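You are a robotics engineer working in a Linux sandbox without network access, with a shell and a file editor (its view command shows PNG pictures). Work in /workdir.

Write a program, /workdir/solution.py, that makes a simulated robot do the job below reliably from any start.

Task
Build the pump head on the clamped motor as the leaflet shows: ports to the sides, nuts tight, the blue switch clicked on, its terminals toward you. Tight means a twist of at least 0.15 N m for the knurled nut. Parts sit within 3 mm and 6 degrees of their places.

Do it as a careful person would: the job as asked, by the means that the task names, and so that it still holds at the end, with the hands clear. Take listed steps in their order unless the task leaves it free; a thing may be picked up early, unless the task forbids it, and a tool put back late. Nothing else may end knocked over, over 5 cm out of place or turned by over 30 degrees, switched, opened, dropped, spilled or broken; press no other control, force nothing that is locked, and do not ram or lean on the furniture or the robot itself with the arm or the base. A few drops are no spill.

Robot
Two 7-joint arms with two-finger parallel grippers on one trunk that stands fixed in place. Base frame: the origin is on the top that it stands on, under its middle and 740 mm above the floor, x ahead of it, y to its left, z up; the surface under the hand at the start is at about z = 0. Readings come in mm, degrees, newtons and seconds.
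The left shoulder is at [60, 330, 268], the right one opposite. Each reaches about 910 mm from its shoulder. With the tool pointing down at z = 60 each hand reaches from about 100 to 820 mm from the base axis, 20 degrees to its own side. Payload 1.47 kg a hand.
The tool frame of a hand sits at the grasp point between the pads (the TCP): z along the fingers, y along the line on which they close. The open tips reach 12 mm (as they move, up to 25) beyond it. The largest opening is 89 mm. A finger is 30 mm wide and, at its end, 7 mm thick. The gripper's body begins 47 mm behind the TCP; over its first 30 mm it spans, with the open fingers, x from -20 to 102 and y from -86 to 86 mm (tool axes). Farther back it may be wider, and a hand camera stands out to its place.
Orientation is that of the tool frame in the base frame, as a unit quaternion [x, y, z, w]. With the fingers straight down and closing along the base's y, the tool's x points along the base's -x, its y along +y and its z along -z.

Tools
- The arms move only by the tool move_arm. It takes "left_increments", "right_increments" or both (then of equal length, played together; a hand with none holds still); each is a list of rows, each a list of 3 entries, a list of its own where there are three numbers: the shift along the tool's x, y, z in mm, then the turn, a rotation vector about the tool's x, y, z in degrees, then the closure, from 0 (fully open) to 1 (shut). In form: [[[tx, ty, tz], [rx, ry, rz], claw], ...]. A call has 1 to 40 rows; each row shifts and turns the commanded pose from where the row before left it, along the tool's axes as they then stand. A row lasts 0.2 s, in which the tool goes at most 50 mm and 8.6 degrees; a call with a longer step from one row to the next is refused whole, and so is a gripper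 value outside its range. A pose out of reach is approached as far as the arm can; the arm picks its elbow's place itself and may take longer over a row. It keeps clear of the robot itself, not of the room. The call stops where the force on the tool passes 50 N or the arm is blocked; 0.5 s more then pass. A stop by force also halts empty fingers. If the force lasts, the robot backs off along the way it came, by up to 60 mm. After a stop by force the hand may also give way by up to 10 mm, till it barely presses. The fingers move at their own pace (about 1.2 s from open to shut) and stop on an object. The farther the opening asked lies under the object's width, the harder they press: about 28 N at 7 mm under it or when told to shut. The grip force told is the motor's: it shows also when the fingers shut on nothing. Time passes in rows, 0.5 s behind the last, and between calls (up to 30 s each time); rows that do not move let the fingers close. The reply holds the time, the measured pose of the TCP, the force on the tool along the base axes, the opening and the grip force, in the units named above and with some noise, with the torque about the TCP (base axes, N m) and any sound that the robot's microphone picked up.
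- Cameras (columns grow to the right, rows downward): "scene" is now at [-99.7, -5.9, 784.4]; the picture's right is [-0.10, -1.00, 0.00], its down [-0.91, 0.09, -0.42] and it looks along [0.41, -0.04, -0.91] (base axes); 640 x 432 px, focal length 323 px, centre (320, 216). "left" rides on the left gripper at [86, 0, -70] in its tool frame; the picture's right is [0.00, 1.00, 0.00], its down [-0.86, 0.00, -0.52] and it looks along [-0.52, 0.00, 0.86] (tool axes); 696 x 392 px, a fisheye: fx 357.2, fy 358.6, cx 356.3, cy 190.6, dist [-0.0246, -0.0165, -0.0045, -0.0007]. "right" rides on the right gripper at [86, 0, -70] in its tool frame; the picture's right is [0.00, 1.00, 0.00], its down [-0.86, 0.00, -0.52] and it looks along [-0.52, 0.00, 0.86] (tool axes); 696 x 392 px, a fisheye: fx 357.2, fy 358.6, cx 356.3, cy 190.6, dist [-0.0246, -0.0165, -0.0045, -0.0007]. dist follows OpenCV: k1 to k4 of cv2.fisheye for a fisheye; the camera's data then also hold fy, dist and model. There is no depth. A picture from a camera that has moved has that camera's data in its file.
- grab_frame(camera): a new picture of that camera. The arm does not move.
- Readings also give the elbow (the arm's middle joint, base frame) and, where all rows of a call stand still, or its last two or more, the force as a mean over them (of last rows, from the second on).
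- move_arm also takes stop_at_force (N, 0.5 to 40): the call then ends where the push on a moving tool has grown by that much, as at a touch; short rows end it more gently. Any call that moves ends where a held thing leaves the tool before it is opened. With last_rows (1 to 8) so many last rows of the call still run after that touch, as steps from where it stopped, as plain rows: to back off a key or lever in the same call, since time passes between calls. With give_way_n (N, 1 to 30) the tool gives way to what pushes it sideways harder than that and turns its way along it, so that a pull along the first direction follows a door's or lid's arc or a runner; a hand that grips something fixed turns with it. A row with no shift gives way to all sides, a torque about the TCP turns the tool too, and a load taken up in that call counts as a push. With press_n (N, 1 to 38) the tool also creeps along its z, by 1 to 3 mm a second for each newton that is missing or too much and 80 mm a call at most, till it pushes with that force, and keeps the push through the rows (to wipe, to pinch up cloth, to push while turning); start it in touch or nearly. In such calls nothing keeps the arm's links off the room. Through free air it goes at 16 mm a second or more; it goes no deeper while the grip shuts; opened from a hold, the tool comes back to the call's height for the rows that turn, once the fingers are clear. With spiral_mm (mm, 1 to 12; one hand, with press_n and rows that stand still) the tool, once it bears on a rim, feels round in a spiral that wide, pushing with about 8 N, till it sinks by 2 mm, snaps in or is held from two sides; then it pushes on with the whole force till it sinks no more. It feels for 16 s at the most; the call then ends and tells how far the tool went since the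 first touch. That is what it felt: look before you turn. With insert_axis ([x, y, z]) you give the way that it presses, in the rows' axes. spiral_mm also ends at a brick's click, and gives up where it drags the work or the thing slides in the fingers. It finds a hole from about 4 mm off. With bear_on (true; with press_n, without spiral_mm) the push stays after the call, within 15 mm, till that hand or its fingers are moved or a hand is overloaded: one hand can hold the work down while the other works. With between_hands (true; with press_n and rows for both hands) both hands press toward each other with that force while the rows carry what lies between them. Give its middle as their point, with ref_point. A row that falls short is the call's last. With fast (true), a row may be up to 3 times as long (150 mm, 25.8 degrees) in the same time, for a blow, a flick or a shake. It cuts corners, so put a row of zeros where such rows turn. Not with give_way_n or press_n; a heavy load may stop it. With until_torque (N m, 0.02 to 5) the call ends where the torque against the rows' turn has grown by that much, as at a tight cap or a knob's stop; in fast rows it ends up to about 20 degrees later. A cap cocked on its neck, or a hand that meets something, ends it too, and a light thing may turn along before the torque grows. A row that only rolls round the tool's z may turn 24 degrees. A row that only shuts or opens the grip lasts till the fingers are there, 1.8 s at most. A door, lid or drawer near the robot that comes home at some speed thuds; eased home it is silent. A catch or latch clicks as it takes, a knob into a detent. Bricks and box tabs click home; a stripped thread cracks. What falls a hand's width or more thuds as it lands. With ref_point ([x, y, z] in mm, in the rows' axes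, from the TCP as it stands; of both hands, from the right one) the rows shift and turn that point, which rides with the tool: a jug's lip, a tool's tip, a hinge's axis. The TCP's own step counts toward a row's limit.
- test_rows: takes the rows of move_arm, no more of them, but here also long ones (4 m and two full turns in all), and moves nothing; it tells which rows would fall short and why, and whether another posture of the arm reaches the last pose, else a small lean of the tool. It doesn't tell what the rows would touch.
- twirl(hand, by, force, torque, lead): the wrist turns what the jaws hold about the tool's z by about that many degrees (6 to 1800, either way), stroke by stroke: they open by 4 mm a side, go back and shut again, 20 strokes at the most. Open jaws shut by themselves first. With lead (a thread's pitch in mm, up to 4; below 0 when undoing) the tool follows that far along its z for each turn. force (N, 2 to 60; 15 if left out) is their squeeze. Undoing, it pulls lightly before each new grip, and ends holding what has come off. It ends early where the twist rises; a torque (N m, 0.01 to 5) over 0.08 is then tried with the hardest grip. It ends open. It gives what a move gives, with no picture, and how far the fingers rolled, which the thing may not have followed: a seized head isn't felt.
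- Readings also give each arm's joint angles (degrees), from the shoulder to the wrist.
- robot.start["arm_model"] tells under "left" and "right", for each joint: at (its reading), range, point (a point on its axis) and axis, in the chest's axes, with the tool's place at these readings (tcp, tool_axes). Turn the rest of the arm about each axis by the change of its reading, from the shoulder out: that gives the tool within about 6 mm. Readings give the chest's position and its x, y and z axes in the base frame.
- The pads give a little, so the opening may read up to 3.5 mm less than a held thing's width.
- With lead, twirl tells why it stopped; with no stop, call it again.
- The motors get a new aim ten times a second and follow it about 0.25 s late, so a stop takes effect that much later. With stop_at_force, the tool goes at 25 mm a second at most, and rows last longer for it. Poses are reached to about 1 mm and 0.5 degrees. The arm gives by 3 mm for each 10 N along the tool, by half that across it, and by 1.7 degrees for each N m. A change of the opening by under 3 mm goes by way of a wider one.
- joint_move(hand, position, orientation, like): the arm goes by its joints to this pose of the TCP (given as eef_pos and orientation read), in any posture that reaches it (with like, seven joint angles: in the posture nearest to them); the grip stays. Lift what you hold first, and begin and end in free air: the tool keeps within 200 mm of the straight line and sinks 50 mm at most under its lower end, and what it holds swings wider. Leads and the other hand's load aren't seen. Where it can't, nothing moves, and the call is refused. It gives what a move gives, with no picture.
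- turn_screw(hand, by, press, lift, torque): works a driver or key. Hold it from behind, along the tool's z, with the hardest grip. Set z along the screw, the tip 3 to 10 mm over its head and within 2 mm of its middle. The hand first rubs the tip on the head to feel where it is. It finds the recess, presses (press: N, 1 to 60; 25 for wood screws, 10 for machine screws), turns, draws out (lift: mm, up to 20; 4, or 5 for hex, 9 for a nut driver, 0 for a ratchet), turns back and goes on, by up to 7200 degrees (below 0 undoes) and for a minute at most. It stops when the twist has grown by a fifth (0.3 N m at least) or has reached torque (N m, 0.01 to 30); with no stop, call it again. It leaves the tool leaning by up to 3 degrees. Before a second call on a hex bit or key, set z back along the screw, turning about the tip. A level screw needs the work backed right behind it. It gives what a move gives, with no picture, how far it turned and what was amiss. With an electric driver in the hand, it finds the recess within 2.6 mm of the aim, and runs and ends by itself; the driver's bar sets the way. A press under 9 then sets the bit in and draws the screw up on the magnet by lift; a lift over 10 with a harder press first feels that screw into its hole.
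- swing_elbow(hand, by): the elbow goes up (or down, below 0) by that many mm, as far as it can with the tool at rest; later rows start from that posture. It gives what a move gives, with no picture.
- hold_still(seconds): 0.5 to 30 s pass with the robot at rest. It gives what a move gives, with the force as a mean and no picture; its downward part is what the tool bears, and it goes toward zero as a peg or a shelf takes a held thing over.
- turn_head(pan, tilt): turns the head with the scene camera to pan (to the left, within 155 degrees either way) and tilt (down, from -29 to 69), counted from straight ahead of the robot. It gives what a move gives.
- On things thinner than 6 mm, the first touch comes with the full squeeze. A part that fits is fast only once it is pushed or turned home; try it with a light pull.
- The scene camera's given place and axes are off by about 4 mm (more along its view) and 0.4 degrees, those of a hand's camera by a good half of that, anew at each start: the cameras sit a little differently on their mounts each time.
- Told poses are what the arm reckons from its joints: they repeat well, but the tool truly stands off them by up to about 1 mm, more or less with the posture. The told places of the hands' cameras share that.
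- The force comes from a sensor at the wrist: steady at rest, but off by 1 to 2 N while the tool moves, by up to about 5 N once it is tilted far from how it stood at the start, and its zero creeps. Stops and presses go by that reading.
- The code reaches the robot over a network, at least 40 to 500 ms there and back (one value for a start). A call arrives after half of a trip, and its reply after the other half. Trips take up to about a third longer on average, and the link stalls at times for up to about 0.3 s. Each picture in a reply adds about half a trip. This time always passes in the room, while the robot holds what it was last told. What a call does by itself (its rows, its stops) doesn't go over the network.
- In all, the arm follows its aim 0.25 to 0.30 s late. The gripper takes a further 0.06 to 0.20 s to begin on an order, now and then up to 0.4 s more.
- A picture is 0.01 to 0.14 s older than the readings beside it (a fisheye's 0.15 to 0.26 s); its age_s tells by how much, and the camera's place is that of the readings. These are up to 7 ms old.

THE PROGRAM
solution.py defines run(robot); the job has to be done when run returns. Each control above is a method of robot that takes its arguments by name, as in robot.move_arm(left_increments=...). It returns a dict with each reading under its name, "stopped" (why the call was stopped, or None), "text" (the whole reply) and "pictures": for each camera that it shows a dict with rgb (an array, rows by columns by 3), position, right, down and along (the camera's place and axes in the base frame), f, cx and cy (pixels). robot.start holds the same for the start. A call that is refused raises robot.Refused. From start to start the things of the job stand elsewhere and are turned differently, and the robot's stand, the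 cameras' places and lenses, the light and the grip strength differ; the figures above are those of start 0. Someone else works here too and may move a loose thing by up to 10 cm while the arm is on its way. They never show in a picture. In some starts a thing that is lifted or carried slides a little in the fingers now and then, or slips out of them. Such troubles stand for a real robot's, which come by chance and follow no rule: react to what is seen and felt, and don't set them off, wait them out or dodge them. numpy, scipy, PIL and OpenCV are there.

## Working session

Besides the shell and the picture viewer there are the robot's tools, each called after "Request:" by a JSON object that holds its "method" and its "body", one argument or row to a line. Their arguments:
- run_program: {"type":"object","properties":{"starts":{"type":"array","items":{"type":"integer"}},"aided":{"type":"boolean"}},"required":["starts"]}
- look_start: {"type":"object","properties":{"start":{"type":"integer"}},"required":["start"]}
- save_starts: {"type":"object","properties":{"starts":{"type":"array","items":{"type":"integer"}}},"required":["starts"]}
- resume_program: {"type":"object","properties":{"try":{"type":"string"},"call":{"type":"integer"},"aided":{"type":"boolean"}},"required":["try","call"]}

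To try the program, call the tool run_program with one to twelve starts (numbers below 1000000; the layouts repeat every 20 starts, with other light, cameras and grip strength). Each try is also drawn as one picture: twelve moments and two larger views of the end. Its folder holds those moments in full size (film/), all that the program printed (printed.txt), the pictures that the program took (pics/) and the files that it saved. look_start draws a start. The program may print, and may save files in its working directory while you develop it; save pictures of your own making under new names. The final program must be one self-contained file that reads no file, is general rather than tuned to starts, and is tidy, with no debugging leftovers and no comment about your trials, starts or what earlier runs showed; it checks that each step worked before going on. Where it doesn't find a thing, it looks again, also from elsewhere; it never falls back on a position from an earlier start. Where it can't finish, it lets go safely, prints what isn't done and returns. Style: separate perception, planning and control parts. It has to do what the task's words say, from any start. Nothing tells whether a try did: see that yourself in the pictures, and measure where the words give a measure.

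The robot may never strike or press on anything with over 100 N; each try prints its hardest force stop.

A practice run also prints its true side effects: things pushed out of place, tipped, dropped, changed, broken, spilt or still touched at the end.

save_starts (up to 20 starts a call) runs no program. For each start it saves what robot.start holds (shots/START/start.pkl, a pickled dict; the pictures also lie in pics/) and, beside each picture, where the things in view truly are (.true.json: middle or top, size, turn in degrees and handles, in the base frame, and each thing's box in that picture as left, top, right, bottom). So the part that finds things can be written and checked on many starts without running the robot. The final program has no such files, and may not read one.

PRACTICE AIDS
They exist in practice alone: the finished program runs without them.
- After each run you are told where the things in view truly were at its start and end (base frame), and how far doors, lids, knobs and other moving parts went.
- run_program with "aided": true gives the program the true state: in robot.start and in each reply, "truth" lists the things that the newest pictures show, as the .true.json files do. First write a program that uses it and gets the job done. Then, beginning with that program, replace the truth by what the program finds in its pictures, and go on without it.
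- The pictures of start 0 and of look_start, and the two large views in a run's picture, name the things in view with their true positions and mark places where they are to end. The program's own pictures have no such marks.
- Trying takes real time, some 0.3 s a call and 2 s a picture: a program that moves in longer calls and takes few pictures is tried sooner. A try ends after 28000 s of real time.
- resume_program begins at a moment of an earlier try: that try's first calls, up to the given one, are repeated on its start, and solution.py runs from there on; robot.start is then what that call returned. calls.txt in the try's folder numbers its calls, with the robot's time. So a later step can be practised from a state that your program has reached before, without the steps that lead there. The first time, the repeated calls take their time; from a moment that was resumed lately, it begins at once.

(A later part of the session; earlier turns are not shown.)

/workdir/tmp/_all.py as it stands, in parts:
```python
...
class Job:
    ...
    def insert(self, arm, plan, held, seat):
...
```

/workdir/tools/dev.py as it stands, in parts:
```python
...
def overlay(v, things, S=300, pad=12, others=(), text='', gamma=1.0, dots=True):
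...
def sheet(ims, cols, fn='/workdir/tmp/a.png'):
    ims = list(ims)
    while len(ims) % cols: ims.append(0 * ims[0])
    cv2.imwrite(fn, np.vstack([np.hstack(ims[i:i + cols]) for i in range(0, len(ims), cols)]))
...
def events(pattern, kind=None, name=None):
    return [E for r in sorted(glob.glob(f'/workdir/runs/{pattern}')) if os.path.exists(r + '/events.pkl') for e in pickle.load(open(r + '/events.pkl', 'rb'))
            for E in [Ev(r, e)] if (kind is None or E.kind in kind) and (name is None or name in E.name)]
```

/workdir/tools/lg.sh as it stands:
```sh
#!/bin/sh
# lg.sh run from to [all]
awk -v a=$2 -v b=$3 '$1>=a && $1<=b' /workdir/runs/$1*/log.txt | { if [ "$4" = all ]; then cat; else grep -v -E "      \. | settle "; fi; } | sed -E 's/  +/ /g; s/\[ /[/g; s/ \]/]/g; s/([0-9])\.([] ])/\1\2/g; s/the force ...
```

Request:
{"method": "run_program", "body": {
  "starts": [2,4,9,10,13,14,15,18,21],
  "aided": true
}}

```text
start 2: the program ran to its end; ended at 1341 s after 559 calls; force stops 0; side effects: none; picture: runs/022_start2/film.png
truly, at the start (base frame, mm): cam bearing middle [203.0, 125.0, 6.0], turned -92.0 degrees; drive housing middle [279.0, 321.0, 12.0], turned -76.0 degrees; pump diaphragm middle [155.0, 470.0, 6.0], turned -121.0 degrees; valve plate middle [388.0, 314.0, 6.0], turned -5.0 degrees; check valve middle [402.0, -258.0, 9.0], turned 73.0 degrees; check valve middle [420.0, 119.0, 9.0], turned -144.0 degrees; check valve middle [401.0, -150.0, 9.0], turned -1.0 degrees; head cover middle [200.0, -9.0, 12.0], turned 102.0 degrees; knurled nut middle [149.0, -141.0, 11.0], turned 139.0 degrees; knurled nut middle [323.0, -173.0, 11.0], turned -39.0 degrees; knurled nut middle [414.0, -198.0, 11.0], turned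 49.0 degrees; pressure switch middle [353.0, 47.0, 13.0], turned -67.0 degrees; leaflet middle [600.0, 114.0, 133.0], turned -104.0 degrees
truly, at the end (base frame, mm): drive housing middle [308.0, 150.0, 116.0], turned -90.0 degrees; pump diaphragm middle [308.0, 150.0, 125.0], turned -90.0 degrees; valve plate middle [308.0, 150.0, 137.0], turned -90.0 degrees; head cover middle [308.0, 150.0, 155.0], turned -90.0 degrees; knurled nut middle [282.0, 180.0, 171.0], turned 160.0 degrees; knurled nut middle [335.0, 150.0, 171.0], turned -30.0 degrees; knurled nut middle [282.0, 120.0, 171.0], turned 37.0 degrees; pressure switch middle [296.0, 150.0, 174.0], turned -89.0 degrees
The pump head is built.

start 4: the program ran to its end; ended at 1229 s after 522 calls; force stops 0; side effects: none; picture: runs/022_start4/film.png
truly, at the start (base frame, mm): cam bearing middle [401.0, 66.0, 6.0], turned -123.0 degrees; drive housing middle [299.0, 303.0, 12.0], turned 141.0 degrees; pump diaphragm middle [49.0, 213.0, 6.0], turned 121.0 degrees; valve plate middle [302.0, 523.0, 6.0], turned -125.0 degrees; check valve middle [412.0, 11.0, 9.0], turned -38.0 degrees; check valve middle [370.0, -243.0, 9.0], turned -17.0 degrees; check valve middle [402.0, -185.0, 9.0], turned 104.0 degrees; head cover middle [294.0, -151.0, 12.0], turned -35.0 degrees; knurled nut middle [32.0, -130.0, 11.0], turned -179.0 degrees; knurled nut middle [53.0, -87.0, 11.0], turned -143.0 degrees; knurled nut middle [277.0, 54.0, 11.0], turned 72.0 degrees; pressure switch middle [125.0, -123.0, 13.0], turned -107.0 degrees; leaflet middle [563.0, 161.0, 133.0], turned -84.0 degrees
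truly, at the end (base frame, mm): drive housing middle [246.0, 143.0, 116.0], turned 150.0 degrees; pump diaphragm middle [246.0, 143.0, 125.0], turned 150.0 degrees; valve plate middle [246.0, 143.0, 137.0], turned 150.0 degrees; head cover middle [258.0, 151.0, 155.0], turned -90.0 degrees; knurled nut middle [232.0, 120.0, 171.0], turned -163.0 degrees; knurled nut middle [232.0, 180.0, 171.0], turned -107.0 degrees; knurled nut middle [285.0, 150.0, 171.0], turned -133.0 degrees; pressure switch middle [245.0, 151.0, 174.0], turned -91.0 degrees; leaflet middle [563.0, 161.0, 133.0], turned -84.0 degrees; check valves carton middle [650.0, -350.0, 30.0], turned -94.0 degrees
The pump head is built.

start 9: the program ran to its end; ended at 1999 s after 922 calls; force stops 0; side effects: none; picture: runs/022_start9/film.png
truly, at the start (base frame, mm): cam bearing middle [462.0, 162.0, 6.0], turned -123.0 degrees; drive housing middle [445.0, 5.0, 12.0], turned -53.0 degrees; pump diaphragm middle [205.0, 129.0, 6.0], turned -178.0 degrees; valve plate middle [265.0, 309.0, 6.0], turned -40.0 degrees; check valve middle [38.0, -227.0, 9.0], turned -77.0 degrees; check valve middle [407.0, -308.0, 9.0], turned 56.0 degrees; check valve middle [189.0, -434.0, 9.0], turned 179.0 degrees; head cover middle [98.0, -141.0, 12.0], turned 25.0 degrees; knurled nut middle [364.0, -282.0, 11.0], turned -35.0 degrees; knurled nut middle [386.0, -174.0, 11.0], turned -32.0 degrees; knurled nut middle [208.0, -293.0, 11.0], turned -40.0 degrees; pressure switch middle [311.0, -199.0, 13.0], turned -105.0 degrees; leaflet middle [611.0, 28.0, 133.0], turned -89.0 degrees
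truly, at the end (base frame, mm): drive housing middle [308.0, -50.0, 116.0], turned -90.0 degrees; pump diaphragm middle [296.0, -57.0, 125.0], turned 150.0 degrees; valve plate middle [308.0, -51.0, 137.0], turned -90.0 degrees; head cover middle [307.0, -51.0, 155.0], turned -90.0 degrees; knurled nut middle [335.0, -50.0, 171.0], turned -11.0 degrees; knurled nut middle [282.0, -20.0, 171.0], turned -56.0 degrees; knurled nut middle [282.0, -80.0, 171.0], turned 139.0 degrees; pressure switch middle [295.0, -51.0, 174.0], turned -87.0 degrees
The pump head is built.

start 10: the program ran to its end; ended at 1284 s after 495 calls; force stops 0; side effects: none; picture: runs/022_start10/film.png
truly, at the start (base frame, mm): cam bearing middle [482.0, 101.0, 6.0], turned -153.0 degrees; drive housing middle [307.0, 24.0, 12.0], turned -38.0 degrees; pump diaphragm middle [226.0, 152.0, 6.0], turned -100.0 degrees; valve plate middle [325.0, 279.0, 6.0], turned -108.0 degrees; check valve middle [380.0, -96.0, 9.0], turned -118.0 degrees; check valve middle [389.0, -162.0, 9.0], turned 170.0 degrees; check valve middle [423.0, -139.0, 9.0], turned 166.0 degrees; head cover middle [185.0, -110.0, 12.0], turned 110.0 degrees; knurled nut middle [263.0, -561.0, 11.0], turned -154.0 degrees; knurled nut middle [400.0, -261.0, 11.0], turned 136.0 degrees; knurled nut middle [420.0, -571.0, 11.0], turned -43.0 degrees; pressure switch middle [151.0, -585.0, 13.0], turned 150.0 degrees; leaflet middle [564.0, -249.0, 133.0], turned -88.0 degrees
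truly, at the end (base frame, mm): drive housing middle [308.0, -150.0, 116.0], turned -90.0 degrees; pump diaphragm middle [308.0, -150.0, 125.0], turned -90.0 degrees; valve plate middle [297.0, -157.0, 137.0], turned 150.0 degrees; check valve middle [286.0, -150.0, 144.0], turned -175.0 degrees; check valve middle [308.0, -137.0, 144.0], turned 164.0 degrees; head cover middle [308.0, -150.0, 155.0], turned -90.0 degrees; knurled nut middle [283.0, -120.0, 171.0], turned -92.0 degrees; knurled nut middle [335.0, -150.0, 171.0], turned 129.0 degrees; knurled nut middle [283.0, -180.0, 171.0], turned -1.0 degrees; pressure switch middle [305.0, -150.0, 174.0], turned 93.0 degrees; leaflet middle [564.0, -249.0, 133.0], turned -88.0 degrees
The pump head is built.

start 13: the program ran to its end; ended at 1412 s after 630 calls; force stops 0; side effects: none; picture: runs/022_start13/film.png
truly, at the start (base frame, mm): cam bearing middle [310.0, 144.0, 6.0], turned 81.0 degrees; drive housing middle [108.0, 187.0, 12.0], turned -166.0 degrees; pump diaphragm middle [230.0, 184.0, 6.0], turned -107.0 degrees; valve plate middle [477.0, 199.0, 6.0], turned 5.0 degrees; check valve middle [298.0, -406.0, 9.0], turned 115.0 degrees; check valve middle [411.0, -118.0, 9.0], turned 123.0 degrees; check valve middle [241.0, -314.0, 9.0], turned 38.0 degrees; head cover middle [180.0, -76.0, 12.0], turned -51.0 degrees; knurled nut middle [336.0, -408.0, 11.0], turned 9.0 degrees; knurled nut middle [414.0, 1.0, 11.0], turned 136.0 degrees; knurled nut middle [158.0, -359.0, 11.0], turned 31.0 degrees; pressure switch middle [343.0, -153.0, 13.0], turned 56.0 degrees; leaflet middle [599.0, -87.0, 133.0], turned -87.0 degrees
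truly, at the end (base frame, mm): drive housing middle [296.0, -7.0, 116.0], turned 150.0 degrees; pump diaphragm middle [308.0, 0.0, 125.0], turned -90.0 degrees; valve plate middle [296.0, 6.0, 137.0], turned 30.0 degrees; check valve middle [307.0, -14.0, 144.0], turned -158.0 degrees; check valve middle [285.0, -1.0, 144.0], turned 153.0 degrees; check valve middle [307.0, 12.0, 144.0], turned 55.0 degrees; head cover middle [308.0, 0.0, 155.0], turned -90.0 degrees; knurled nut middle [282.0, 30.0, 171.0], turned 59.0 degrees; knurled nut middle [335.0, 0.0, 171.0], turned 143.0 degrees; knurled nut middle [283.0, -30.0, 171.0], turned 123.0 degrees; pressure switch middle [295.0, 0.0, 174.0], turned -91.0 degrees
The pump head is built.

start 14: the program ran to its end; ended at 1389 s after 624 calls; force stops 0; side effects: none; picture: runs/022_start14/film.png
truly, at the start (base frame, mm): cam bearing middle [380.0, 283.0, 6.0], turned -102.0 degrees; drive housing middle [334.0, 181.0, 12.0], turned -167.0 degrees; pump diaphragm middle [148.0, 172.0, 6.0], turned 175.0 degrees; valve plate middle [371.0, 362.0, 6.0], turned -178.0 degrees; check valve middle [377.0, -405.0, 9.0], turned 46.0 degrees; check valve middle [458.0, -170.0, 9.0], turned 164.0 degrees; check valve middle [292.0, -204.0, 9.0], turned 179.0 degrees; head cover middle [124.0, -84.0, 12.0], turned -8.0 degrees; knurled nut middle [139.0, -266.0, 11.0], turned 147.0 degrees; knurled nut middle [433.0, -331.0, 11.0], turned 132.0 degrees; knurled nut middle [416.0, 4.0, 11.0], turned 61.0 degrees; pressure switch middle [260.0, -129.0, 13.0], turned 177.0 degrees; leaflet middle [592.0, 42.0, 133.0], turned -87.0 degrees
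truly, at the end (base frame, mm): drive housing middle [296.0, 43.0, 116.0], turned 150.0 degrees; pump diaphragm middle [308.0, 50.0, 125.0], turned -90.0 degrees; valve plate middle [295.0, 43.0, 137.0], turned 150.0 degrees; head cover middle [307.0, 51.0, 155.0], turned -90.0 degrees; knurled nut middle [282.0, 20.0, 171.0], turned -151.0 degrees; knurled nut middle [335.0, 50.0, 171.0], turned 167.0 degrees; knurled nut middle [283.0, 80.0, 171.0], turned 130.0 degrees; pressure switch middle [295.0, 51.0, 174.0], turned -90.0 degrees
The pump head is built.

start 15: the program ran to its end; ended at 1223 s after 541 calls; force stops 0; side effects: none; picture: runs/022_start15/film.png
truly, at the start (base frame, mm): cam bearing middle [122.0, 215.0, 6.0], turned 6.0 degrees; drive housing middle [103.0, -88.0, 12.0], turned -107.0 degrees; pump diaphragm middle [391.0, 71.0, 6.0], turned -152.0 degrees; valve plate middle [361.0, 243.0, 6.0], turned -17.0 degrees; check valve middle [434.0, -361.0, 9.0], turned 45.0 degrees; check valve middle [344.0, -107.0, 9.0], turned -1.0 degrees; check valve middle [316.0, -369.0, 9.0], turned -179.0 degrees; head cover middle [312.0, -228.0, 12.0], turned -101.0 degrees; knurled nut middle [78.0, -432.0, 11.0], turned -162.0 degrees; knurled nut middle [77.0, -225.0, 11.0], turned -172.0 degrees; knurled nut middle [390.0, -299.0, 11.0], turned 100.0 degrees; pressure switch middle [371.0, -510.0, 13.0], turned -98.0 degrees; leaflet middle [571.0, -127.0, 133.0], turned -88.0 degrees
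truly, at the end (base frame, mm): drive housing middle [257.0, -100.0, 116.0], turned -90.0 degrees; pump diaphragm middle [246.0, -107.0, 125.0], turned 150.0 degrees; valve plate middle [257.0, -100.0, 137.0], turned -90.0 degrees; check valve middle [257.0, -88.0, 144.0], turned 120.0 degrees; check valve middle [257.0, -114.0, 144.0], turned -119.0 degrees; head cover middle [257.0, -99.0, 155.0], turned -90.0 degrees; knurled nut middle [233.0, -130.0, 171.0], turned -128.0 degrees; knurled nut middle [233.0, -70.0, 171.0], turned 59.0 degrees; knurled nut middle [285.0, -100.0, 171.0], turned 124.0 degrees; pressure switch middle [245.0, -99.0, 174.0], turned -90.0 degrees; diaphragms carton middle [640.0, 380.0, 40.0], turned -87.0 degrees; leaflet middle [571.0, -127.0, 133.0], turned -88.0 degrees
The pump head is built.

start 18: the program ran to its end; ended at 1360 s after 533 calls; force stops 0; side effects: none; picture: runs/022_start18/film.png
truly, at the start (base frame, mm): cam bearing middle [424.0, 155.0, 6.0], turned -34.0 degrees; drive housing middle [338.0, 217.0, 12.0], turned -9.0 degrees; pump diaphragm middle [397.0, 311.0, 6.0], turned -176.0 degrees; valve plate middle [219.0, 196.0, 6.0], turned 95.0 degrees; check valve middle [183.0, 112.0, 9.0], turned -7.0 degrees; check valve middle [359.0, -351.0, 9.0], turned -142.0 degrees; check valve middle [382.0, 1.0, 9.0], turned 8.0 degrees; head cover middle [197.0, -430.0, 12.0], turned -90.0 degrees; knurled nut middle [492.0, -195.0, 11.0], turned -94.0 degrees; knurled nut middle [99.0, -225.0, 11.0], turned 7.0 degrees; knurled nut middle [278.0, -81.0, 11.0], turned -177.0 degrees; pressure switch middle [269.0, -213.0, 13.0], turned 56.0 degrees; leaflet middle [605.0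, 59.0, 133.0], turned -99.0 degrees
truly, at the end (base frame, mm): drive housing middle [308.0, 50.0, 116.0], turned -90.0 degrees; pump diaphragm middle [296.0, 44.0, 125.0], turned 150.0 degrees; valve plate middle [296.0, 56.0, 137.0], turned 30.0 degrees; check valve middle [307.0, 37.0, 144.0], turned 9.0 degrees; check valve middle [285.0, 50.0, 144.0], turned 7.0 degrees; head cover middle [308.0, 51.0, 155.0], turned -90.0 degrees; knurled nut middle [282.0, 80.0, 171.0], turned -55.0 degrees; knurled nut middle [282.0, 20.0, 171.0], turned -99.0 degrees; knurled nut middle [335.0, 50.0, 171.0], turned 176.0 degrees; pressure switch middle [296.0, 51.0, 174.0], turned -91.0 degrees
The pump head is built.

start 21: the program ran to its end; ended at 1346 s after 513 calls; force stops 0; side effects: none; picture: runs/022_start21/film.png
truly, at the start (base frame, mm): cam bearing middle [197.0, 170.0, 6.0], turned -38.0 degrees; drive housing middle [217.0, 290.0, 12.0], turned -9.0 degrees; pump diaphragm middle [406.0, 257.0, 6.0], turned 77.0 degrees; valve plate middle [268.0, 401.0, 6.0], turned 125.0 degrees; check valve middle [440.0, 80.0, 9.0], turned 68.0 degrees; check valve middle [121.0, -82.0, 9.0], turned -45.0 degrees; check valve middle [445.0, 6.0, 9.0], turned 16.0 degrees; head cover middle [167.0, 52.0, 12.0], turned -103.0 degrees; knurled nut middle [316.0, -179.0, 11.0], turned -24.0 degrees; knurled nut middle [75.0, -207.0, 11.0], turned -94.0 degrees; knurled nut middle [271.0, -66.0, 11.0], turned 89.0 degrees; pressure switch middle [243.0, -208.0, 13.0], turned 12.0 degrees; leaflet middle [583.0, 147.0, 133.0], turned -92.0 degrees; diaphragms carton middle [690.0, 630.0, 40.0], turned -87.0 degrees
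truly, at the end (base frame, mm): drive housing middle [297.0, 156.0, 116.0], turned 30.0 degrees; pump diaphragm middle [297.0, 156.0, 125.0], turned 30.0 degrees; valve plate middle [297.0, 156.0, 137.0], turned 30.0 degrees; head cover middle [308.0, 150.0, 155.0], turned -90.0 degrees; knurled nut middle [282.0, 180.0, 171.0], turned -23.0 degrees; knurled nut middle [282.0, 120.0, 171.0], turned 174.0 degrees; knurled nut middle [335.0, 150.0, 171.0], turned 83.0 degrees; pressure switch middle [296.0, 150.0, 174.0], turned -88.0 degrees; leaflet middle [583.0, 147.0, 133.0], turned -92.0 degrees
The pump head is built.
```

```bash
cd /workdir; cp -r src tmp/src_022; grep -h END runs/022*/log.txt; sort -k2 -n tmp/mem.log | tail -1; grep -E "MISHAP|Traceback|REFUSED|CALIB" runs/022*/log.txt | sed -E 's/runs.022_start//; s/.log.txt//; s/  +/ /g; s/CALIB ([0-9]).* e /CALIB \1 /' | cut -c1-110 | tr '\n' ';'; echo; grep -n "switch" runs/022_start10/log.txt | sed -E 's/  +/ /g' | cut -c1-200
```

```text
 495 1284.2 END real 1783 cpu 110 MB 1666
 630 1412.1 END real 1914 cpu 185 MB 1664
 624 1388.8 END real 1894 cpu 145 MB 1685
 541 1222.6 END real 1783 cpu 115 MB 1660
 533 1359.7 END real 1898 cpu 116 MB 1618
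 559 1341.0 END real 1892 cpu 106 MB 1595
 513 1345.6 END real 1798 cpu 105 MB 1680
 522 1228.9 END real 1808 cpu 106 MB 1632
 922 1999.0 END real 2412 cpu 175 MB 1689
03:01:42 3165 821 0.39
10: 69 114.7 CALIB 7 0.60;10: 95 159.9 CALIB 6 0.54;10: 114 221.9 MISHAP stopped in row 12 (right hand): the held thing left the tool; the commanded pose is now t;13: 69 97.5 CALIB 7 0.59;13: 99 138.3 CALIB 7 0.55;13: 441 951.6 MISHAP a pose was out of reach;13: 443 955.1 MISHAP a pose was out of reach;13: 468 988.8 MISHAP a pose was out of reach;13: 470 992.3 MISHAP a pose was out of reach;13: 495 1039.1 MISHAP a pose was out of reach;13: 497 1042.6 MISHAP a pose was out of reach;13: 522 1093.8 MISHAP a pose was out of reach;13: 524 1097.3 MISHAP a pose was out of reach;14: 69 92.5 CALIB 7 0.60;14: 99 131.1 CALIB 7 0.57;14: 200 325.8 MISHAP stopped in row 13 (left hand): the held thing left the tool; the commanded pose is now th;14: 346 554.6 MISHAP stopped in row 8 (right hand): the held thing left the tool; the commanded pose is now th;14: 506 1083.4 MISHAP a pose was out of reach;14: 508 1086.8 MISHAP a pose was out of reach;15: 69 91.2 CALIB 7 0.58;15: 95 126.2 CALIB 6 0.55;15: 233 363.9 MISHAP the fingers missed it;18: 69 102.0 CALIB 7 0.59;18: 99 145.4 CALIB 7 0.59;18: 164 286.0 MISHAP stopped in row 10 (left hand): the held thing left the tool; the commanded pose is now th;2: 65 89.0 CALIB 6 0.59;2: 95 128.7 CALIB 7 0.59;2: 523 1276.5 MISHAP it doesn't go in;21: 65 108.3 CALIB 6 0.60;21: 95 156.3 CALIB 7 0.60;4: 65 88.2 CALIB 6 0.54;4: 91 123.2 CALIB 6 0.61;4: 323 522.9 MISHAP the fingers missed it;4: 386 754.8 MISHAP stopped in row 15 (left hand): the held thing left the tool; the commanded pose is now the;9: 69 93.8 CALIB 7 0.59;9: 99 133.2 CALIB 7 0.60;9: 175 286.9 MISHAP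 it has slid in the fingers;9: 409 698.5 MISHAP it has left the fingers;9: 492 976.4 MISHAP a pose was out of reach;9: 513 1019.4 MISHAP stopped in row 17 (left hand): the held thing left the tool; the commanded pose is now th;9: 541 1075.0 MISHAP stopped in row 21 (left hand): the held thing left the tool; the commanded pose is now th;9: 573 1133.0 MISHAP stopped in row 7 (right hand): the held thing left the tool; the commanded pose is now th;9: 707 1491.2 MISHAP it has left the fingers;9: 814 1678.7 MISHAP stopped in row 12 (right hand): the held thing left the tool; the commanded pose is now t;
68: 95 159.9 found pressure switch [ 149.2 -591.2 0. ] yaw 58.3 tilt 0.0 
506: 467 1223.8 PLAN pressure switch [ 149.2 -591.2 14. ] tilt 0 right mount w 34 [270. -70. 35. 128. -0. -0.] > [307. 36. 196. -36. -0. -0.]
511: 472 1237.4 identify pressure switch [ 149.2 -591.2 0. ] -> [ 147.4 -590.3 0. ] yaw 59.5 tilt 0.0 e 0.55 c 0.75 0.86 | TRUE [ 5.9 9.2 -1. ] yaw -120.0 tilt 0 z 0.0
518: 478 1247.8 follow pressure switch d [-0.1 -0.3 0.5] r [ 0. 1.3 -1.1] e 0.54 c 0.80 0.82 n 83 yaw 58.4 | TRUE [ 6.1 9.4 -1.5] yaw -120.0 tilt 0 z 0.0
522: 482 1257.3 follow pressure switch d [-0.6 0.3 -0.5] r [ 1.3 -0.2 -1.8] e 0.53 c 0.80 0.79 n 85 yaw -2.6 | TRUE [10.6 0.3 -1. ] yaw -179.0 tilt 0 z 173.0
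537: 493 1275.7 on_seat pressure switch d [ 0.1 0.1 -0.1] r [ 1.6 -0.8 1.5] e 0.45 c 0.78 | TRUE [10.1 0.5 -1. ] yaw -177.0 tilt 0 z 161.0
538: 493 1275.7 found pressure switch [ 299.7 -150. 160.9] yaw 1.6 tilt 1.8 | TRUE [10. 0.6 -0.8] yaw -177.0 tilt 0 z 161.0
539: 493 1275.7 BUILT pressure switch
```

```bash
cd /workdir; cat > tmp/sw1.py <<'E'
import sys; sys.path.insert(0,'/workdir/tools')
from dev import *
ims=[]
for E in events('022_start10',('follow','identify'),'switch'):
    ims.append(overlay(E.view,E.result,S=250,pad=22,others=E.others,text=f'{E.tag} {E.stage}',gamma=.7))
for E in events('022_start13',('follow','identify'),'switch'):
    if E.result: ims.append(overlay(E.view,E.result,S=250,pad=22,others=E.others,text=f'{E.tag} {E.stage}',gamma=.7))
sheet(ims[:8],4)
E
python3 tmp/sw1.py; W=210 tools/lg.sh 022_start13 428 445 all; grep -E "^ *(440|441|443) " runs/022_start13/log.txt | cut -c60-500
```

```text
 429 925.5 PLAN knurled nut [157.6 -357.4 10.5] tilt 0 right REGRASP w 19.5 [105 -16 33 2 -0 25] > [281 -19 33 79 -0 25]
 430 932.8 . mv 1 r [281.7, 29.9, 262.7] F [0.2, -0.5, -0.7] gap 29.7 
 431 934.2 . mv 1 r [281.7, 30.0, 262.6] F [0.1, -0.5, -0.5] gap 33.6 
 432 941.3 . mv 32 r [186.2, -364.5, 92.3] F [-0.2, -0.4, -0.2] gap 33.6 
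 433 942.2 . mv 1 r [186.2, -364.5, 92.3] F [-0.1, -0.2, -0.2] gap 33.6 
 434 942.2 identify knurled nut [157.6 -357.4 0] -> [157.8 -359.2 0] yaw -1.0 tilt 0.0 e 0.59 c 0.74 0.68 | TRUE [0.2 0.2 0.5] yaw 121.0 tilt 0 z 0.0
 435 943.9 . mv 3 r [173.4, -362.9, 64.7] F [-0.2, -0.4, -0.8] gap 33.6 
 436 944.9 . mv 2 r [176.1, -364.7, 64.6] F [0.0, -0.3, -0.5] gap 33.6 
 436 944.9 settle [0 -0.9 -0.3] [0.3 -0 0.1]
 437 948.0 . mv 12 6 r [162.2, -360.9, 33.5] F [-0.2, -0.7, -0.6] gap 33.6 
 438 949.5 . mv 1 r [162.2, -360.9, 33.5] F [-0.2, -0.8, -0.5] gap 19.1 
 439 950.4 . mv 1 r [162.2, -360.9, 33.5] F [0.0, -0.8, -0.5] gap 19.1 
 440 950.4 follow knurled nut d [-0.8 -1.6 0.9] r [0.2 0.1 -0] e 0.48 c 0.53 0.48 n 113 yaw -1.1 | TRUE [0 0.8 -0.4] yaw 121.0 tilt 0 z 0.0
 441 951.6 . mv 20 r [162.3, -361.0, 46.0] F [-0.4, -0.6, -0.9] gap 19.1 right hand out of reach, approached as far as the arm can: row 1 (row 1: the arm would meet the robot's body; short by 32.0 mm and 0.0 de
 441 951.6 MISHAP a pose was out of reach
 442 954.2 . hold_still 2 l [332.3, 429.3, 320.1] F [-0.6, -0.1, -0.4] gap 75.2 
 443 955.1 . mv 5 r [162.4, -361.0, 46.3] F [-0.2, -0.4, -0.8] gap 19.1 right hand out of reach, approached as far as the arm can: row 1 (row 1: the arm would meet the robot's body; short by 32.0 mm and 0.0 deg
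 443 955.1 MISHAP a pose was out of reach
 444 957.0 . mv 16 5 r [161.8, -360.7, 33.6] F [-0.3, -0.9, 0.8] gap 19.1 row 7: TOUCH
 445 958.1 . mv 1 r [162.6, -360.8, 33.3] F [-0.3, -0.6, -0.5] gap 26.5 
 0.1 -0. ] e 0.48 c 0.53 0.48 n 113 yaw -1.1 | TRUE [ 0.   0.8 -0.4] yaw 121.0 tilt 0 z 0.0
-0.4, -0.6, -0.9] gap 19.1 q [-21 -33   7 179   4  59  -4]  right hand out of reach, approached as far as the arm can: row 1 (row 1: the arm would meet the robot's body; short by 32.0 mm and 0.0 degrees)

0.2, -0.4, -0.8] gap 19.1 q [-21 -33   7 179   4  59  -4]  right hand out of reach, approached as far as the arm can: row 1 (row 1: the arm would meet the robot's body; short by 32.0 mm and 0.0 degrees)
```

View /workdir/tmp/a.png

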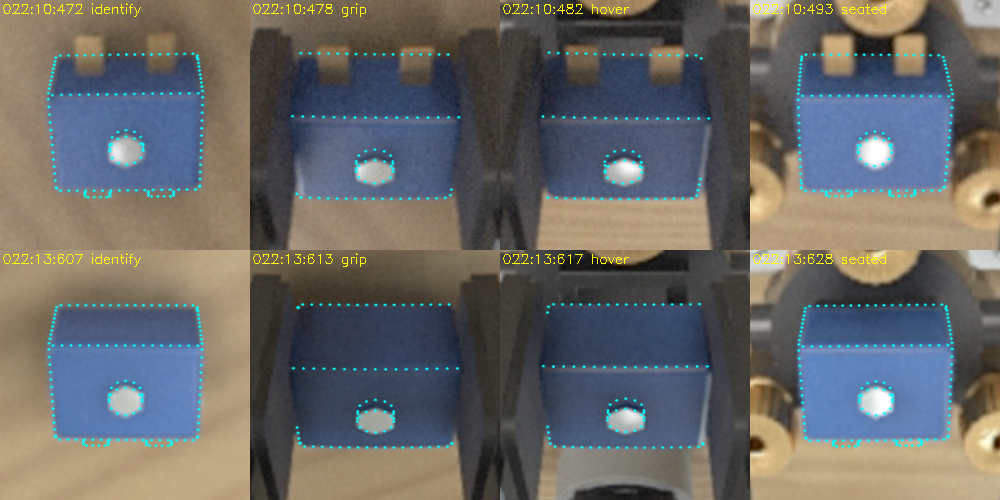

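```bash
cd /workdir; W=190 tools/lg.sh 022_start9 399 413 all; W=150 tools/lg.sh 022_start9 414 445 | head; echo; W=230 tools/lg.sh 022_start9 490 497 all; echo; W=190 tools/lg.sh 022_start9 699 708 all
```

```text
 399 675.3 . mv 6 5 r [333.3, -49.6, 210.6] F [0.3, -0.5, -0.3] gap 20.1 
 400 676.1 . mv 1 r [333.4, -49.5, 210.6] F [0.3, -0.5, -0.5] gap 20.1 
 401 676.1 follow knurled nut d [0.1 -0.2 -0.3] r [-0.1 0.2 0] e 0.56 c 0.87 0.84 n 101 yaw 28.1 | TRUE [0.2 -0.2 -0.1] yaw 86.0 tilt 0 z 174.0
 401 676.1 stack d [-0.5 -0.4 1] r [0 0 -0.2] e 0.54
 402 677.8 . mv 2 r [331.3, -49.2, 211.6] F [0.3, -0.5, -0.5] gap 20.1 
 403 678.8 . mv 2 r [331.4, -48.6, 211.4] F [0.6, -0.3, -0.7] gap 20.1 
 403 678.8 settle [-0.2 0.1 -0] [0 -0.3 0.1]
 404 680.5 . mv 6 5 r [332.8, -49.0, 204.8] F [0.5, -0.7, -0.5] gap 20.1 row 5: TOUCH
 404 680.5 lower True left 5.9
 405 689.0 . twirl 213.65796336626886 15 0.12 0.8 r [333.6, -42.2, 206.9] F [0.3, -0.6, -0.1] gap 30.9 heard: thud fingers rolled: 214.0 strokes: 2
 406 692.7 . mv 15 r [332.4, -50.4, 198.5] F [0.1, -0.7, -0.4] gap 30.3 
 407 695.4 . twirl 220.0 15 0.12 0.8 r [332.6, -49.5, 198.5] F [0.1, -0.6, -0.1] gap 0.0 fingers rolled: 0.0 strokes: 0 stopped: the jaws are shut, and hold nothing
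 408 696.9 . mv 1 r [332.6, -49.5, 198.4] F [0.1, -0.6, 0.0] gap 33.9 
 409 698.5 . mv 5 r [332.6, -50.4, 264.5] F [-0.1, -0.5, -0.3] gap 33.9 
 409 698.5 MISHAP it has left the fingers
 410 701.1 . hold_still 2 l [332.4, 429.5, 319.9] F [0.1, -0.5, 0.8] gap 75.6 
 411 707.1 . mv 27 r [333.0, -429.7, 320.2] F [0.2, -0.5, -0.3] gap 33.9 
 412 708.0 . joint_move r [333.1, -429.5, 320.1] F [0.3, -0.4, -0.1] gap 33.9 
 418 716.5 found knurled nut [380 67.8 0] yaw 0.7 tilt 0.0 | TRUE [-1 -0.8 0.5] yaw -87.0 tilt 180 z 0.0
 422 723.7 PLAN knurled nut [380 67.8 10.5] tilt 0 left mount w 19.5 [414 -39 36 100 -0 -0] > [468 -54 197 114 -0 -0]
 427 731.8 identify knurled nut [380 67.8 0] -> [379.5 66.9 21] yaw -0.0 tilt 180.0 e 0.48 c 0.88 0.84 | TRUE [-0.5 0.1 0.5] yaw -87.0 tilt 180 z 0.0
 431 738.2 PLAN knurled nut [362.8 -281.7 10.5] tilt 0 right mount w 19.5 [307 9 36 98 -0 -0] > [392 46 197 104 -0 -0]
 436 746.6 identify knurled nut [362.8 -281.7 0] -> [363.2 -281.9 0] yaw -0.0 tilt 0.0 e 0.56 c 0.92 0.88 | TRUE [0.8 -0.1 0.5] yaw 55.0 tilt 0 z 0.0
 442 754.8 follow knurled nut d [-0.6 -0.6 0] r [1 -0.8 -0] e 0.54 c 0.84 0.74 n 102 yaw -0.4 | TRUE [0.4 -0.5 0.5] yaw 56.0 tilt 0 z 0.0

 490 973.9 . mv 1 l [363.5, 66.3, 27.4] F [-0.5, 0.9, 0.1] gap 20.1 
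 491 973.9 follow knurled nut d [-0.5 -0.1 0.5] r [0.4 0.4 -0] e 0.38 c 0.42 0.36 n 124 yaw 1.4 | TRUE [0.8 0.6 0] yaw -86.0 tilt 180 z 0.0
 492 976.4 . mv 23 l [375.2, 88.7, 97.9] F [0.6, 0.3, -0.6] gap 20.1 left hand out of reach, approached as far as the arm can: row 8 (row 8: the arm would meet the robot's body; short by 5.0 mm and 2.0 degrees)
 492 976.4 MISHAP a pose was out of reach
 493 979.0 . hold_still 2 l [375.2, 88.6, 98.0] F [0.3, 0.3, -0.4] gap 20.1 
 494 981.5 . mv 9 l [363.2, 66.6, 56.3] F [-0.2, 0.6, -0.8] gap 20.1 
 495 984.3 . mv 11 5 l [362.9, 66.9, 27.4] F [-1.0, 0.4, 2.6] gap 20.1 
 496 985.6 . mv 1 l [362.5, 66.7, 24.9] F [-0.1, 0.8, -0.5] gap 33.9 
 497 987.2 . mv 5 l [303.8, 67.6, 52.2] F [-0.2, 0.5, -0.6] gap 33.9 

 699 1468.9 follow knurled nut d [-0.3 0.3 0.1] r [1.2 0.6 0] e 0.47 c 0.87 0.82 n 95 yaw 44.7 | TRUE [-0 -0.9 -0.1] yaw 14.0 tilt 0 z 174.0
 699 1468.9 stack d [-0.2 -0.1 1] r [0 0 -0.2] e 0.60
 700 1470.7 . mv 2 r [279.7, -77.9, 211.9] F [0.7, -0.5, -0.5] gap 19.2 
 701 1471.7 . mv 2 r [278.5, -78.6, 210.3] F [0.5, -0.5, -0.4] gap 19.2 
 701 1471.7 settle [-0.7 -0.5 -0.7] [0 0.1 -0]
 702 1473.2 . mv 5 5 r [280.2, -78.5, 203.8] F [1.7, -1.9, -0.3] gap 19.2 row 5: TOUCH
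 702 1473.2 lower True left 5.3
 703 1481.8 . twirl 210.84688957816815 15 0.12 0.8 r [276.3, -79.4, 204.9] F [0.4, -0.7, -0.2] gap 29.7 heard: thud fingers rolled: 211.0 strokes: 2
 704 1485.4 . mv 15 r [280.9, -79.4, 199.0] F [0.4, -0.7, -0.2] gap 29.7 
 705 1488.1 . twirl 220.0 15 0.12 0.8 r [280.9, -79.4, 198.9] F [0.5, -0.9, -0.3] gap 0.0 fingers rolled: 0.0 strokes: 0 stopped: the jaws are shut, and hold nothing
 706 1489.6 . mv 1 r [280.9, -79.4, 198.9] F [0.4, -0.8, -0.3] gap 33.9 
 707 1491.2 . mv 5 r [280.5, -79.8, 264.2] F [0.6, -0.2, 0.0] gap 33.9 
 707 1491.2 MISHAP it has left the fingers
 708 1493.8 . hold_still 2 l [332.3, 429.4, 320.0] F [0.5, -1.8, 0.2] gap 29.7 
```

```bash
cd /workdir; W=170 tools/lg.sh 022_start2 488 556 all | grep -v -E "settle|stack d| mv 1 r| mv 2 r"
```

```text
 488 1185.3 . mv 1 l [283.4, 120.8, 261.9] F [-0.4, 0.2, -0.3] gap 48.0 
 489 1188.1 . mv 11 l [366.6, 52.4, 98.5] F [-0.7, 0.2, -0.3] gap 48.0 
 490 1188.9 . mv 1 l [366.4, 52.5, 98.7] F [-0.5, 0.3, -0.2] gap 48.0 
 491 1188.9 identify pressure switch [358.5 48.2 0] -> [357.1 48.7 0] yaw 22.5 tilt 0.0 e 0.66 c 0.82 0.90 | TRUE [0 0.1 -1] yaw 23.0 tilt 0 z 0.0
 492 1192.0 . mv 4 l [365.1, 53.5, 68.9] F [-0.4, 0.1, -0.1] gap 48.0 
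 493 1193.0 . mv 2 l [366.8, 52.5, 69.8] F [-0.3, 0.3, -0.1] gap 48.0 
 494 1196.0 . mv 12 6 l [366.7, 52.3, 34.7] F [-0.3, 0.1, 0.0] gap 48.0 
 495 1197.2 . mv 1 l [366.7, 52.3, 34.8] F [-0.4, 0.0, 0.0] gap 34.0 
 496 1198.0 . mv 1 l [366.7, 52.3, 34.8] F [-0.3, 0.2, 0.1] gap 34.0 
 497 1198.0 follow pressure switch d [-1.3 -0.6 -0.5] r [0.3 0.5 -2] e 0.60 c 0.73 0.73 n 89 yaw 20.5 | TRUE [1.4 0.5 -0.5] yaw 23.0 tilt 0 z 0.0
 498 1201.2 . mv 11 l [311.4, 149.3, 224.2] F [-0.5, 0.0, -0.2] gap 34.0 
 499 1203.0 . mv 6 5 l [311.5, 149.2, 206.5] F [-0.5, 0.1, -0.1] gap 34.0 
 500 1203.8 . mv 1 l [311.6, 149.2, 206.8] F [-0.4, 0.0, -0.2] gap 34.0 
 501 1203.8 follow pressure switch d [-0.5 0.5 -0.5] r [1.8 0.6 -1.1] e 0.57 c 0.84 0.85 n 91 yaw -3.2 | TRUE [2.4 -1.2 0.1] yaw 0.0 tilt 1 z 172.0
 502 1205.7 . mv 2 l [312.0, 151.4, 207.8] F [-0.5, 0.1, -0.2] gap 34.0 
 503 1206.7 . mv 2 l [312.9, 151.7, 207.5] F [-0.4, 0.0, -0.2] gap 34.0 
 504 1208.1 . mv 5 5 l [312.6, 151.0, 202.0] F [-0.6, 0.1, 0.9] gap 34.0 row 4: TOUCH
 505 1225.4 . mv 10 12 3 l [312.3, 153.4, 201.9] F [-2.7, -1.8, 8.8] gap 34.0 the left tool went since the first touch: [-0.9, 2.3, 0.0]
 506 1226.4 . mv 3 5 l [312.2, 154.3, 202.3] F [-0.7, 0.1, 1.9] gap 34.0 row 2: TOUCH
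 506 1226.4 lower False left 4.9
 507 1227.4 . mv 2 l [311.4, 155.6, 208.1] F [-0.4, 0.2, -0.1] gap 34.0 
 508 1228.2 . mv 1 l [311.6, 155.4, 208.1] F [-0.4, 0.0, -0.1] gap 34.0 
 509 1228.2 follow pressure switch d [-0.5 0.1 -0.3] r [0.7 0.4 -0.2] e 0.59 c 0.88 0.90 n 91 yaw -0.2 | TRUE [3.2 -0.9 0.7] yaw 3.0 tilt 2 z 172.0
 510 1230.0 . mv 2 l [312.1, 153.5, 207.0] F [-0.1, 0.2, 0.0] gap 34.0 
 511 1231.0 . mv 2 l [312.5, 151.3, 207.2] F [-0.3, 0.0, -0.1] gap 34.0 
 512 1232.5 . mv 5 5 l [312.8, 150.9, 202.3] F [-0.8, 0.3, 1.2] gap 34.0 row 5: TOUCH
 513 1249.7 . mv 10 12 3 l [310.2, 151.6, 201.5] F [0.6, -2.7, 8.4] gap 34.0 the left tool went since the first touch: [-2.7, 0.5, -0.5]
 514 1250.9 . mv 3 5 l [308.9, 152.3, 201.0] F [0.3, 0.0, 0.0] gap 34.0 row 3: TOUCH
 514 1250.9 lower False left 3.6
 515 1251.9 . mv 2 l [308.4, 153.3, 208.7] F [-0.3, 0.0, -0.1] gap 34.0 
 516 1252.7 . mv 1 l [308.4, 153.3, 208.4] F [-0.4, 0.1, -0.1] gap 34.0 
 517 1252.7 follow pressure switch d [-0 -0 -0] r [0.1 0.1 -0.3] e 0.59 c 0.89 0.90 n 92 yaw -0.6 | TRUE [3.2 -0.6 0] yaw 3.0 tilt 3 z 172.0
 518 1254.5 . mv 2 l [310.8, 153.1, 208.3] F [-0.5, 0.2, -0.1] gap 34.0 
 519 1255.5 . mv 2 l [312.7, 151.4, 207.3] F [-0.3, 0.1, 0.0] gap 34.0 
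 520 1257.1 . mv 5 5 l [313.1, 151.3, 202.1] F [-0.7, 0.2, 1.0] gap 34.0 row 5: TOUCH
 521 1274.4 . mv 10 12 3 l [312.0, 148.0, 202.2] F [2.8, 1.9, 5.9] gap 34.0 the left tool went since the first touch: [-1.3, -3.0, 0.1]
 522 1275.5 . mv 3 5 l [310.3, 148.9, 201.9] F [0.1, -0.1, 0.8] gap 34.0 row 3: TOUCH
 522 1275.5 lower False left 4.1
 523 1276.5 . mv 2 l [309.6, 149.5, 208.5] F [-0.4, 0.2, 0.0] gap 34.0 
 523 1276.5 MISHAP it doesn't go in
 524 1279.1 . hold_still 2 l [309.6, 149.4, 208.7] F [-0.5, 0.3, 0.0] gap 34.0 
 525 1281.9 . mv 10 l [363.7, 53.5, 64.0] F [-0.4, 0.5, -0.1] gap 34.0 
 526 1285.1 . mv 11 5 l [364.1, 54.2, 34.9] F [-0.4, 0.4, 0.9] gap 34.0 row 11: TOUCH
 527 1286.1 . mv 1 l [364.0, 54.3, 34.8] F [-0.5, 0.4, 0.1] gap 48.0 
 528 1287.7 . mv 5 l [364.2, 54.4, 99.4] F [-0.5, 0.5, -0.4] gap 48.0 
 529 1288.5 . mv 1 l [364.8, 54.1, 99.9] F [-0.4, 0.3, 0.0] gap 48.0 
 530 1288.5 found pressure switch [354.4 50.2 0] yaw 23.1 tilt 0.0 | TRUE [0.8 -0.4 -1] yaw 23.0 tilt 0 z 0.0
 531 1294.4 . mv 22 l [327.8, 429.9, 320.9] F [-0.6, 0.5, -0.1] gap 48.0 
 532 1295.3 . joint_move l [332.3, 429.1, 320.0] F [-0.3, 0.4, -0.2] gap 48.0 
 534 1295.3 PLAN pressure switch [354.4 50.2 14] tilt 0 left mount w 34 [410 -42 35 -115 -0 -0] > [310 -36 196 -144 -0 -0]
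 535 1302.1 . mv 27 l [364.8, 53.4, 101.6] F [0.1, 0.1, 0.0] gap 48.0 
 536 1302.9 . mv 1 l [364.9, 53.9, 101.4] F [-0.3, 0.4, -0.3] gap 48.0 
 537 1302.9 identify pressure switch [354.4 50.2 0] -> [354.7 50.9 0] yaw 22.8 tilt 0.0 e 0.69 c 0.83 0.93 | TRUE [0.4 -1.2 -1] yaw 23.0 tilt 0 z 0.0
 538 1306.4 . mv 4 l [365.1, 54.0, 71.2] F [-0.4, 0.3, -0.1] gap 48.0 
 539 1307.5 . mv 2 l [363.6, 54.5, 69.1] F [-0.2, 0.4, 0.1] gap 48.0 
 540 1310.5 . mv 12 6 l [364.1, 55.0, 35.0] F [-0.4, 0.3, 0.0] gap 48.0 
 541 1311.9 . mv 1 l [364.3, 54.8, 34.8] F [-0.2, 0.3, 0.0] gap 34.0 
 542 1312.7 . mv 1 l [364.3, 54.8, 34.9] F [-0.4, 0.3, -0.2] gap 34.0 
 543 1312.7 follow pressure switch d [0.5 0.7 0.1] r [-0.1 -1.1 -0.5] e 0.59 c 0.70 0.91 n 170 yaw 22.2 | TRUE [-1.1 -0.9 -1.1] yaw 23.0 tilt 0 z 0.0
 544 1316.0 . mv 11 l [311.8, 149.0, 225.8] F [-0.4, 0.3, -0.3] gap 34.0 
 545 1317.8 . mv 6 5 l [312.0, 148.6, 207.8] F [-0.4, 0.3, -0.1] gap 34.0 
 546 1318.6 . mv 1 l [312.1, 148.5, 208.2] F [-0.3, 0.3, -0.1] gap 34.0 
 547 1318.6 follow pressure switch d [-0.3 -0.1 0.5] r [-0.2 0.5 -0.3] e 0.57 c 0.61 0.75 n 171 yaw -0.9 | TRUE [-0.9 -1 -1.3] yaw 0.0 tilt 1 z 173.0
 548 1320.4 . mv 2 l [311.5, 150.6, 207.4] F [-0.2, 0.2, -0.3] gap 34.0 
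 549 1321.5 . mv 2 l [310.1, 150.1, 205.5] F [-0.4, 0.3, -0.2] gap 34.0 
 550 1323.3 . mv 5 5 l [310.7, 150.4, 195.5] F [-0.9, 1.8, -0.4] gap 34.0 heard: snap row 5: TOUCH
 551 1324.8 . mv 4 15 l [310.8, 150.4, 195.4] F [-0.8, 1.3, 0.1] gap 34.0 row 4: TOUCH
 552 1325.9 . mv 2 3 l [310.8, 150.4, 195.5] F [-0.6, 0.8, -0.3] gap 34.0 row 2: TOUCH
 553 1327.2 . mv 4 10 l [310.8, 150.4, 195.4] F [-0.8, 1.0, 0.1] gap 34.0 row 3: TOUCH
 553 1327.2 lower True left -0.2
 554 1328.2 . mv 1 l [310.8, 150.4, 195.5] F [-0.1, 0.5, 0.0] gap 40.0 
 555 1329.8 . mv 5 l [310.4, 149.6, 260.7] F [-0.4, 0.4, -0.2] gap 40.0 
 556 1330.6 . mv 1 l [310.4, 149.7, 260.2] F [-0.5, 0.2, -0.1] gap 40.0 
 488 1290.6 . mv 20 r [242.1, -195.0, 99.2] F [-0.1, -0.4, 0.4] gap 47.6 
 490 1291.7 identify pressure switch [243.9 -204.8 0] -> [242.7 -205.4 0] yaw 101.9 tilt 0.0 e 0.62 c 0.83 0.94 | TRUE [-0.6 1.8 -1] yaw 102.0 tilt 0 z 0.0
 491 1294.8 . mv 4 r [240.2, -195.3, 69.8] F [-0.2, -0.4, 0.7] gap 47.6 
 493 1299.3 . mv 12 6 r [241.2, -195.4, 34.6] F [-0.3, -0.5, 0.6] gap 47.6 
 496 1302.0 follow pressure switch d [1.9 -1.9 -0.9] r [-0.7 -0.3 -0.7] e 0.62 c 0.93 0.96 n 89 yaw 101.2 | TRUE [-1.5 3.7 -0.2] yaw 101.0 tilt 0 z 0.0
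 497 1308.0 . mv 22 r [310.3, 149.2, 224.8] F [-0.3, -0.5, 0.7] gap 33.9 
 498 1310.1 . mv 6 5 r [310.2, 149.0, 206.6] F [-0.3, -0.4, 0.2] gap 33.9 
 500 1311.2 follow pressure switch d [0 0.6 0.2] r [1.9 0.3 -2.3] e 0.60 c 0.87 0.91 n 88 yaw -2.5 | TRUE [2.5 0.1 -0] yaw 0.0 tilt 0 z 172.0
 503 1316.7 . mv 5 5 r [311.8, 150.6, 201.9] F [-0.4, -0.8, 1.7] gap 33.9 row 5: TOUCH
 504 1325.4 . mv 10 12 3 r [308.7, 150.3, 196.1] F [0.2, -0.6, 1.5] gap 33.9 the right tool went since the first touch: [-2.7, 0.1, -5.8] heard: snap row 10: it sank and 
 505 1327.3 . mv 4 15 r [308.7, 150.3, 196.1] F [-0.2, -0.8, 1.3] gap 33.9 row 4: TOUCH
 506 1328.7 . mv 2 3 r [308.7, 150.3, 196.1] F [-0.4, -0.4, 0.4] gap 33.9 row 2: TOUCH
 507 1330.3 . mv 4 10 r [308.7, 150.3, 196.1] F [-0.4, -0.5, 1.2] gap 33.9 row 4: TOUCH
 507 1330.3 lower True left -1.4
 509 1333.4 . mv 5 r [308.5, 150.7, 260.7] F [-0.3, -0.2, 0.4] gap 40.0 
 511 1334.5 on_seat pressure switch d [-0.1 0 0.1] r [-0.5 -0.1 1.8] e 0.53 c 0.88 | TRUE [0.1 1.2 -1] yaw 2.0 tilt 0 z 161.0
 511 1334.5 found pressure switch [300.3 148.7 161.1] yaw 1.8 tilt 0.5 | TRUE [0.2 1.3 -1.1] yaw 2.0 tilt 0 z 161.0
 511 1334.5 BUILT pressure switch
 512 1344.2 . mv 26 r [332.5, -429.1, 320.8] F [-0.4, -0.5, 0.6] gap 40.0 cpu 3
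 513 1345.6 . joint_move r [332.0, -429.0, 319.6] F [-0.4, -0.4, 0.6] gap 40.0 
 513 1345.6 END real 1798 cpu 105 MB 1680
```

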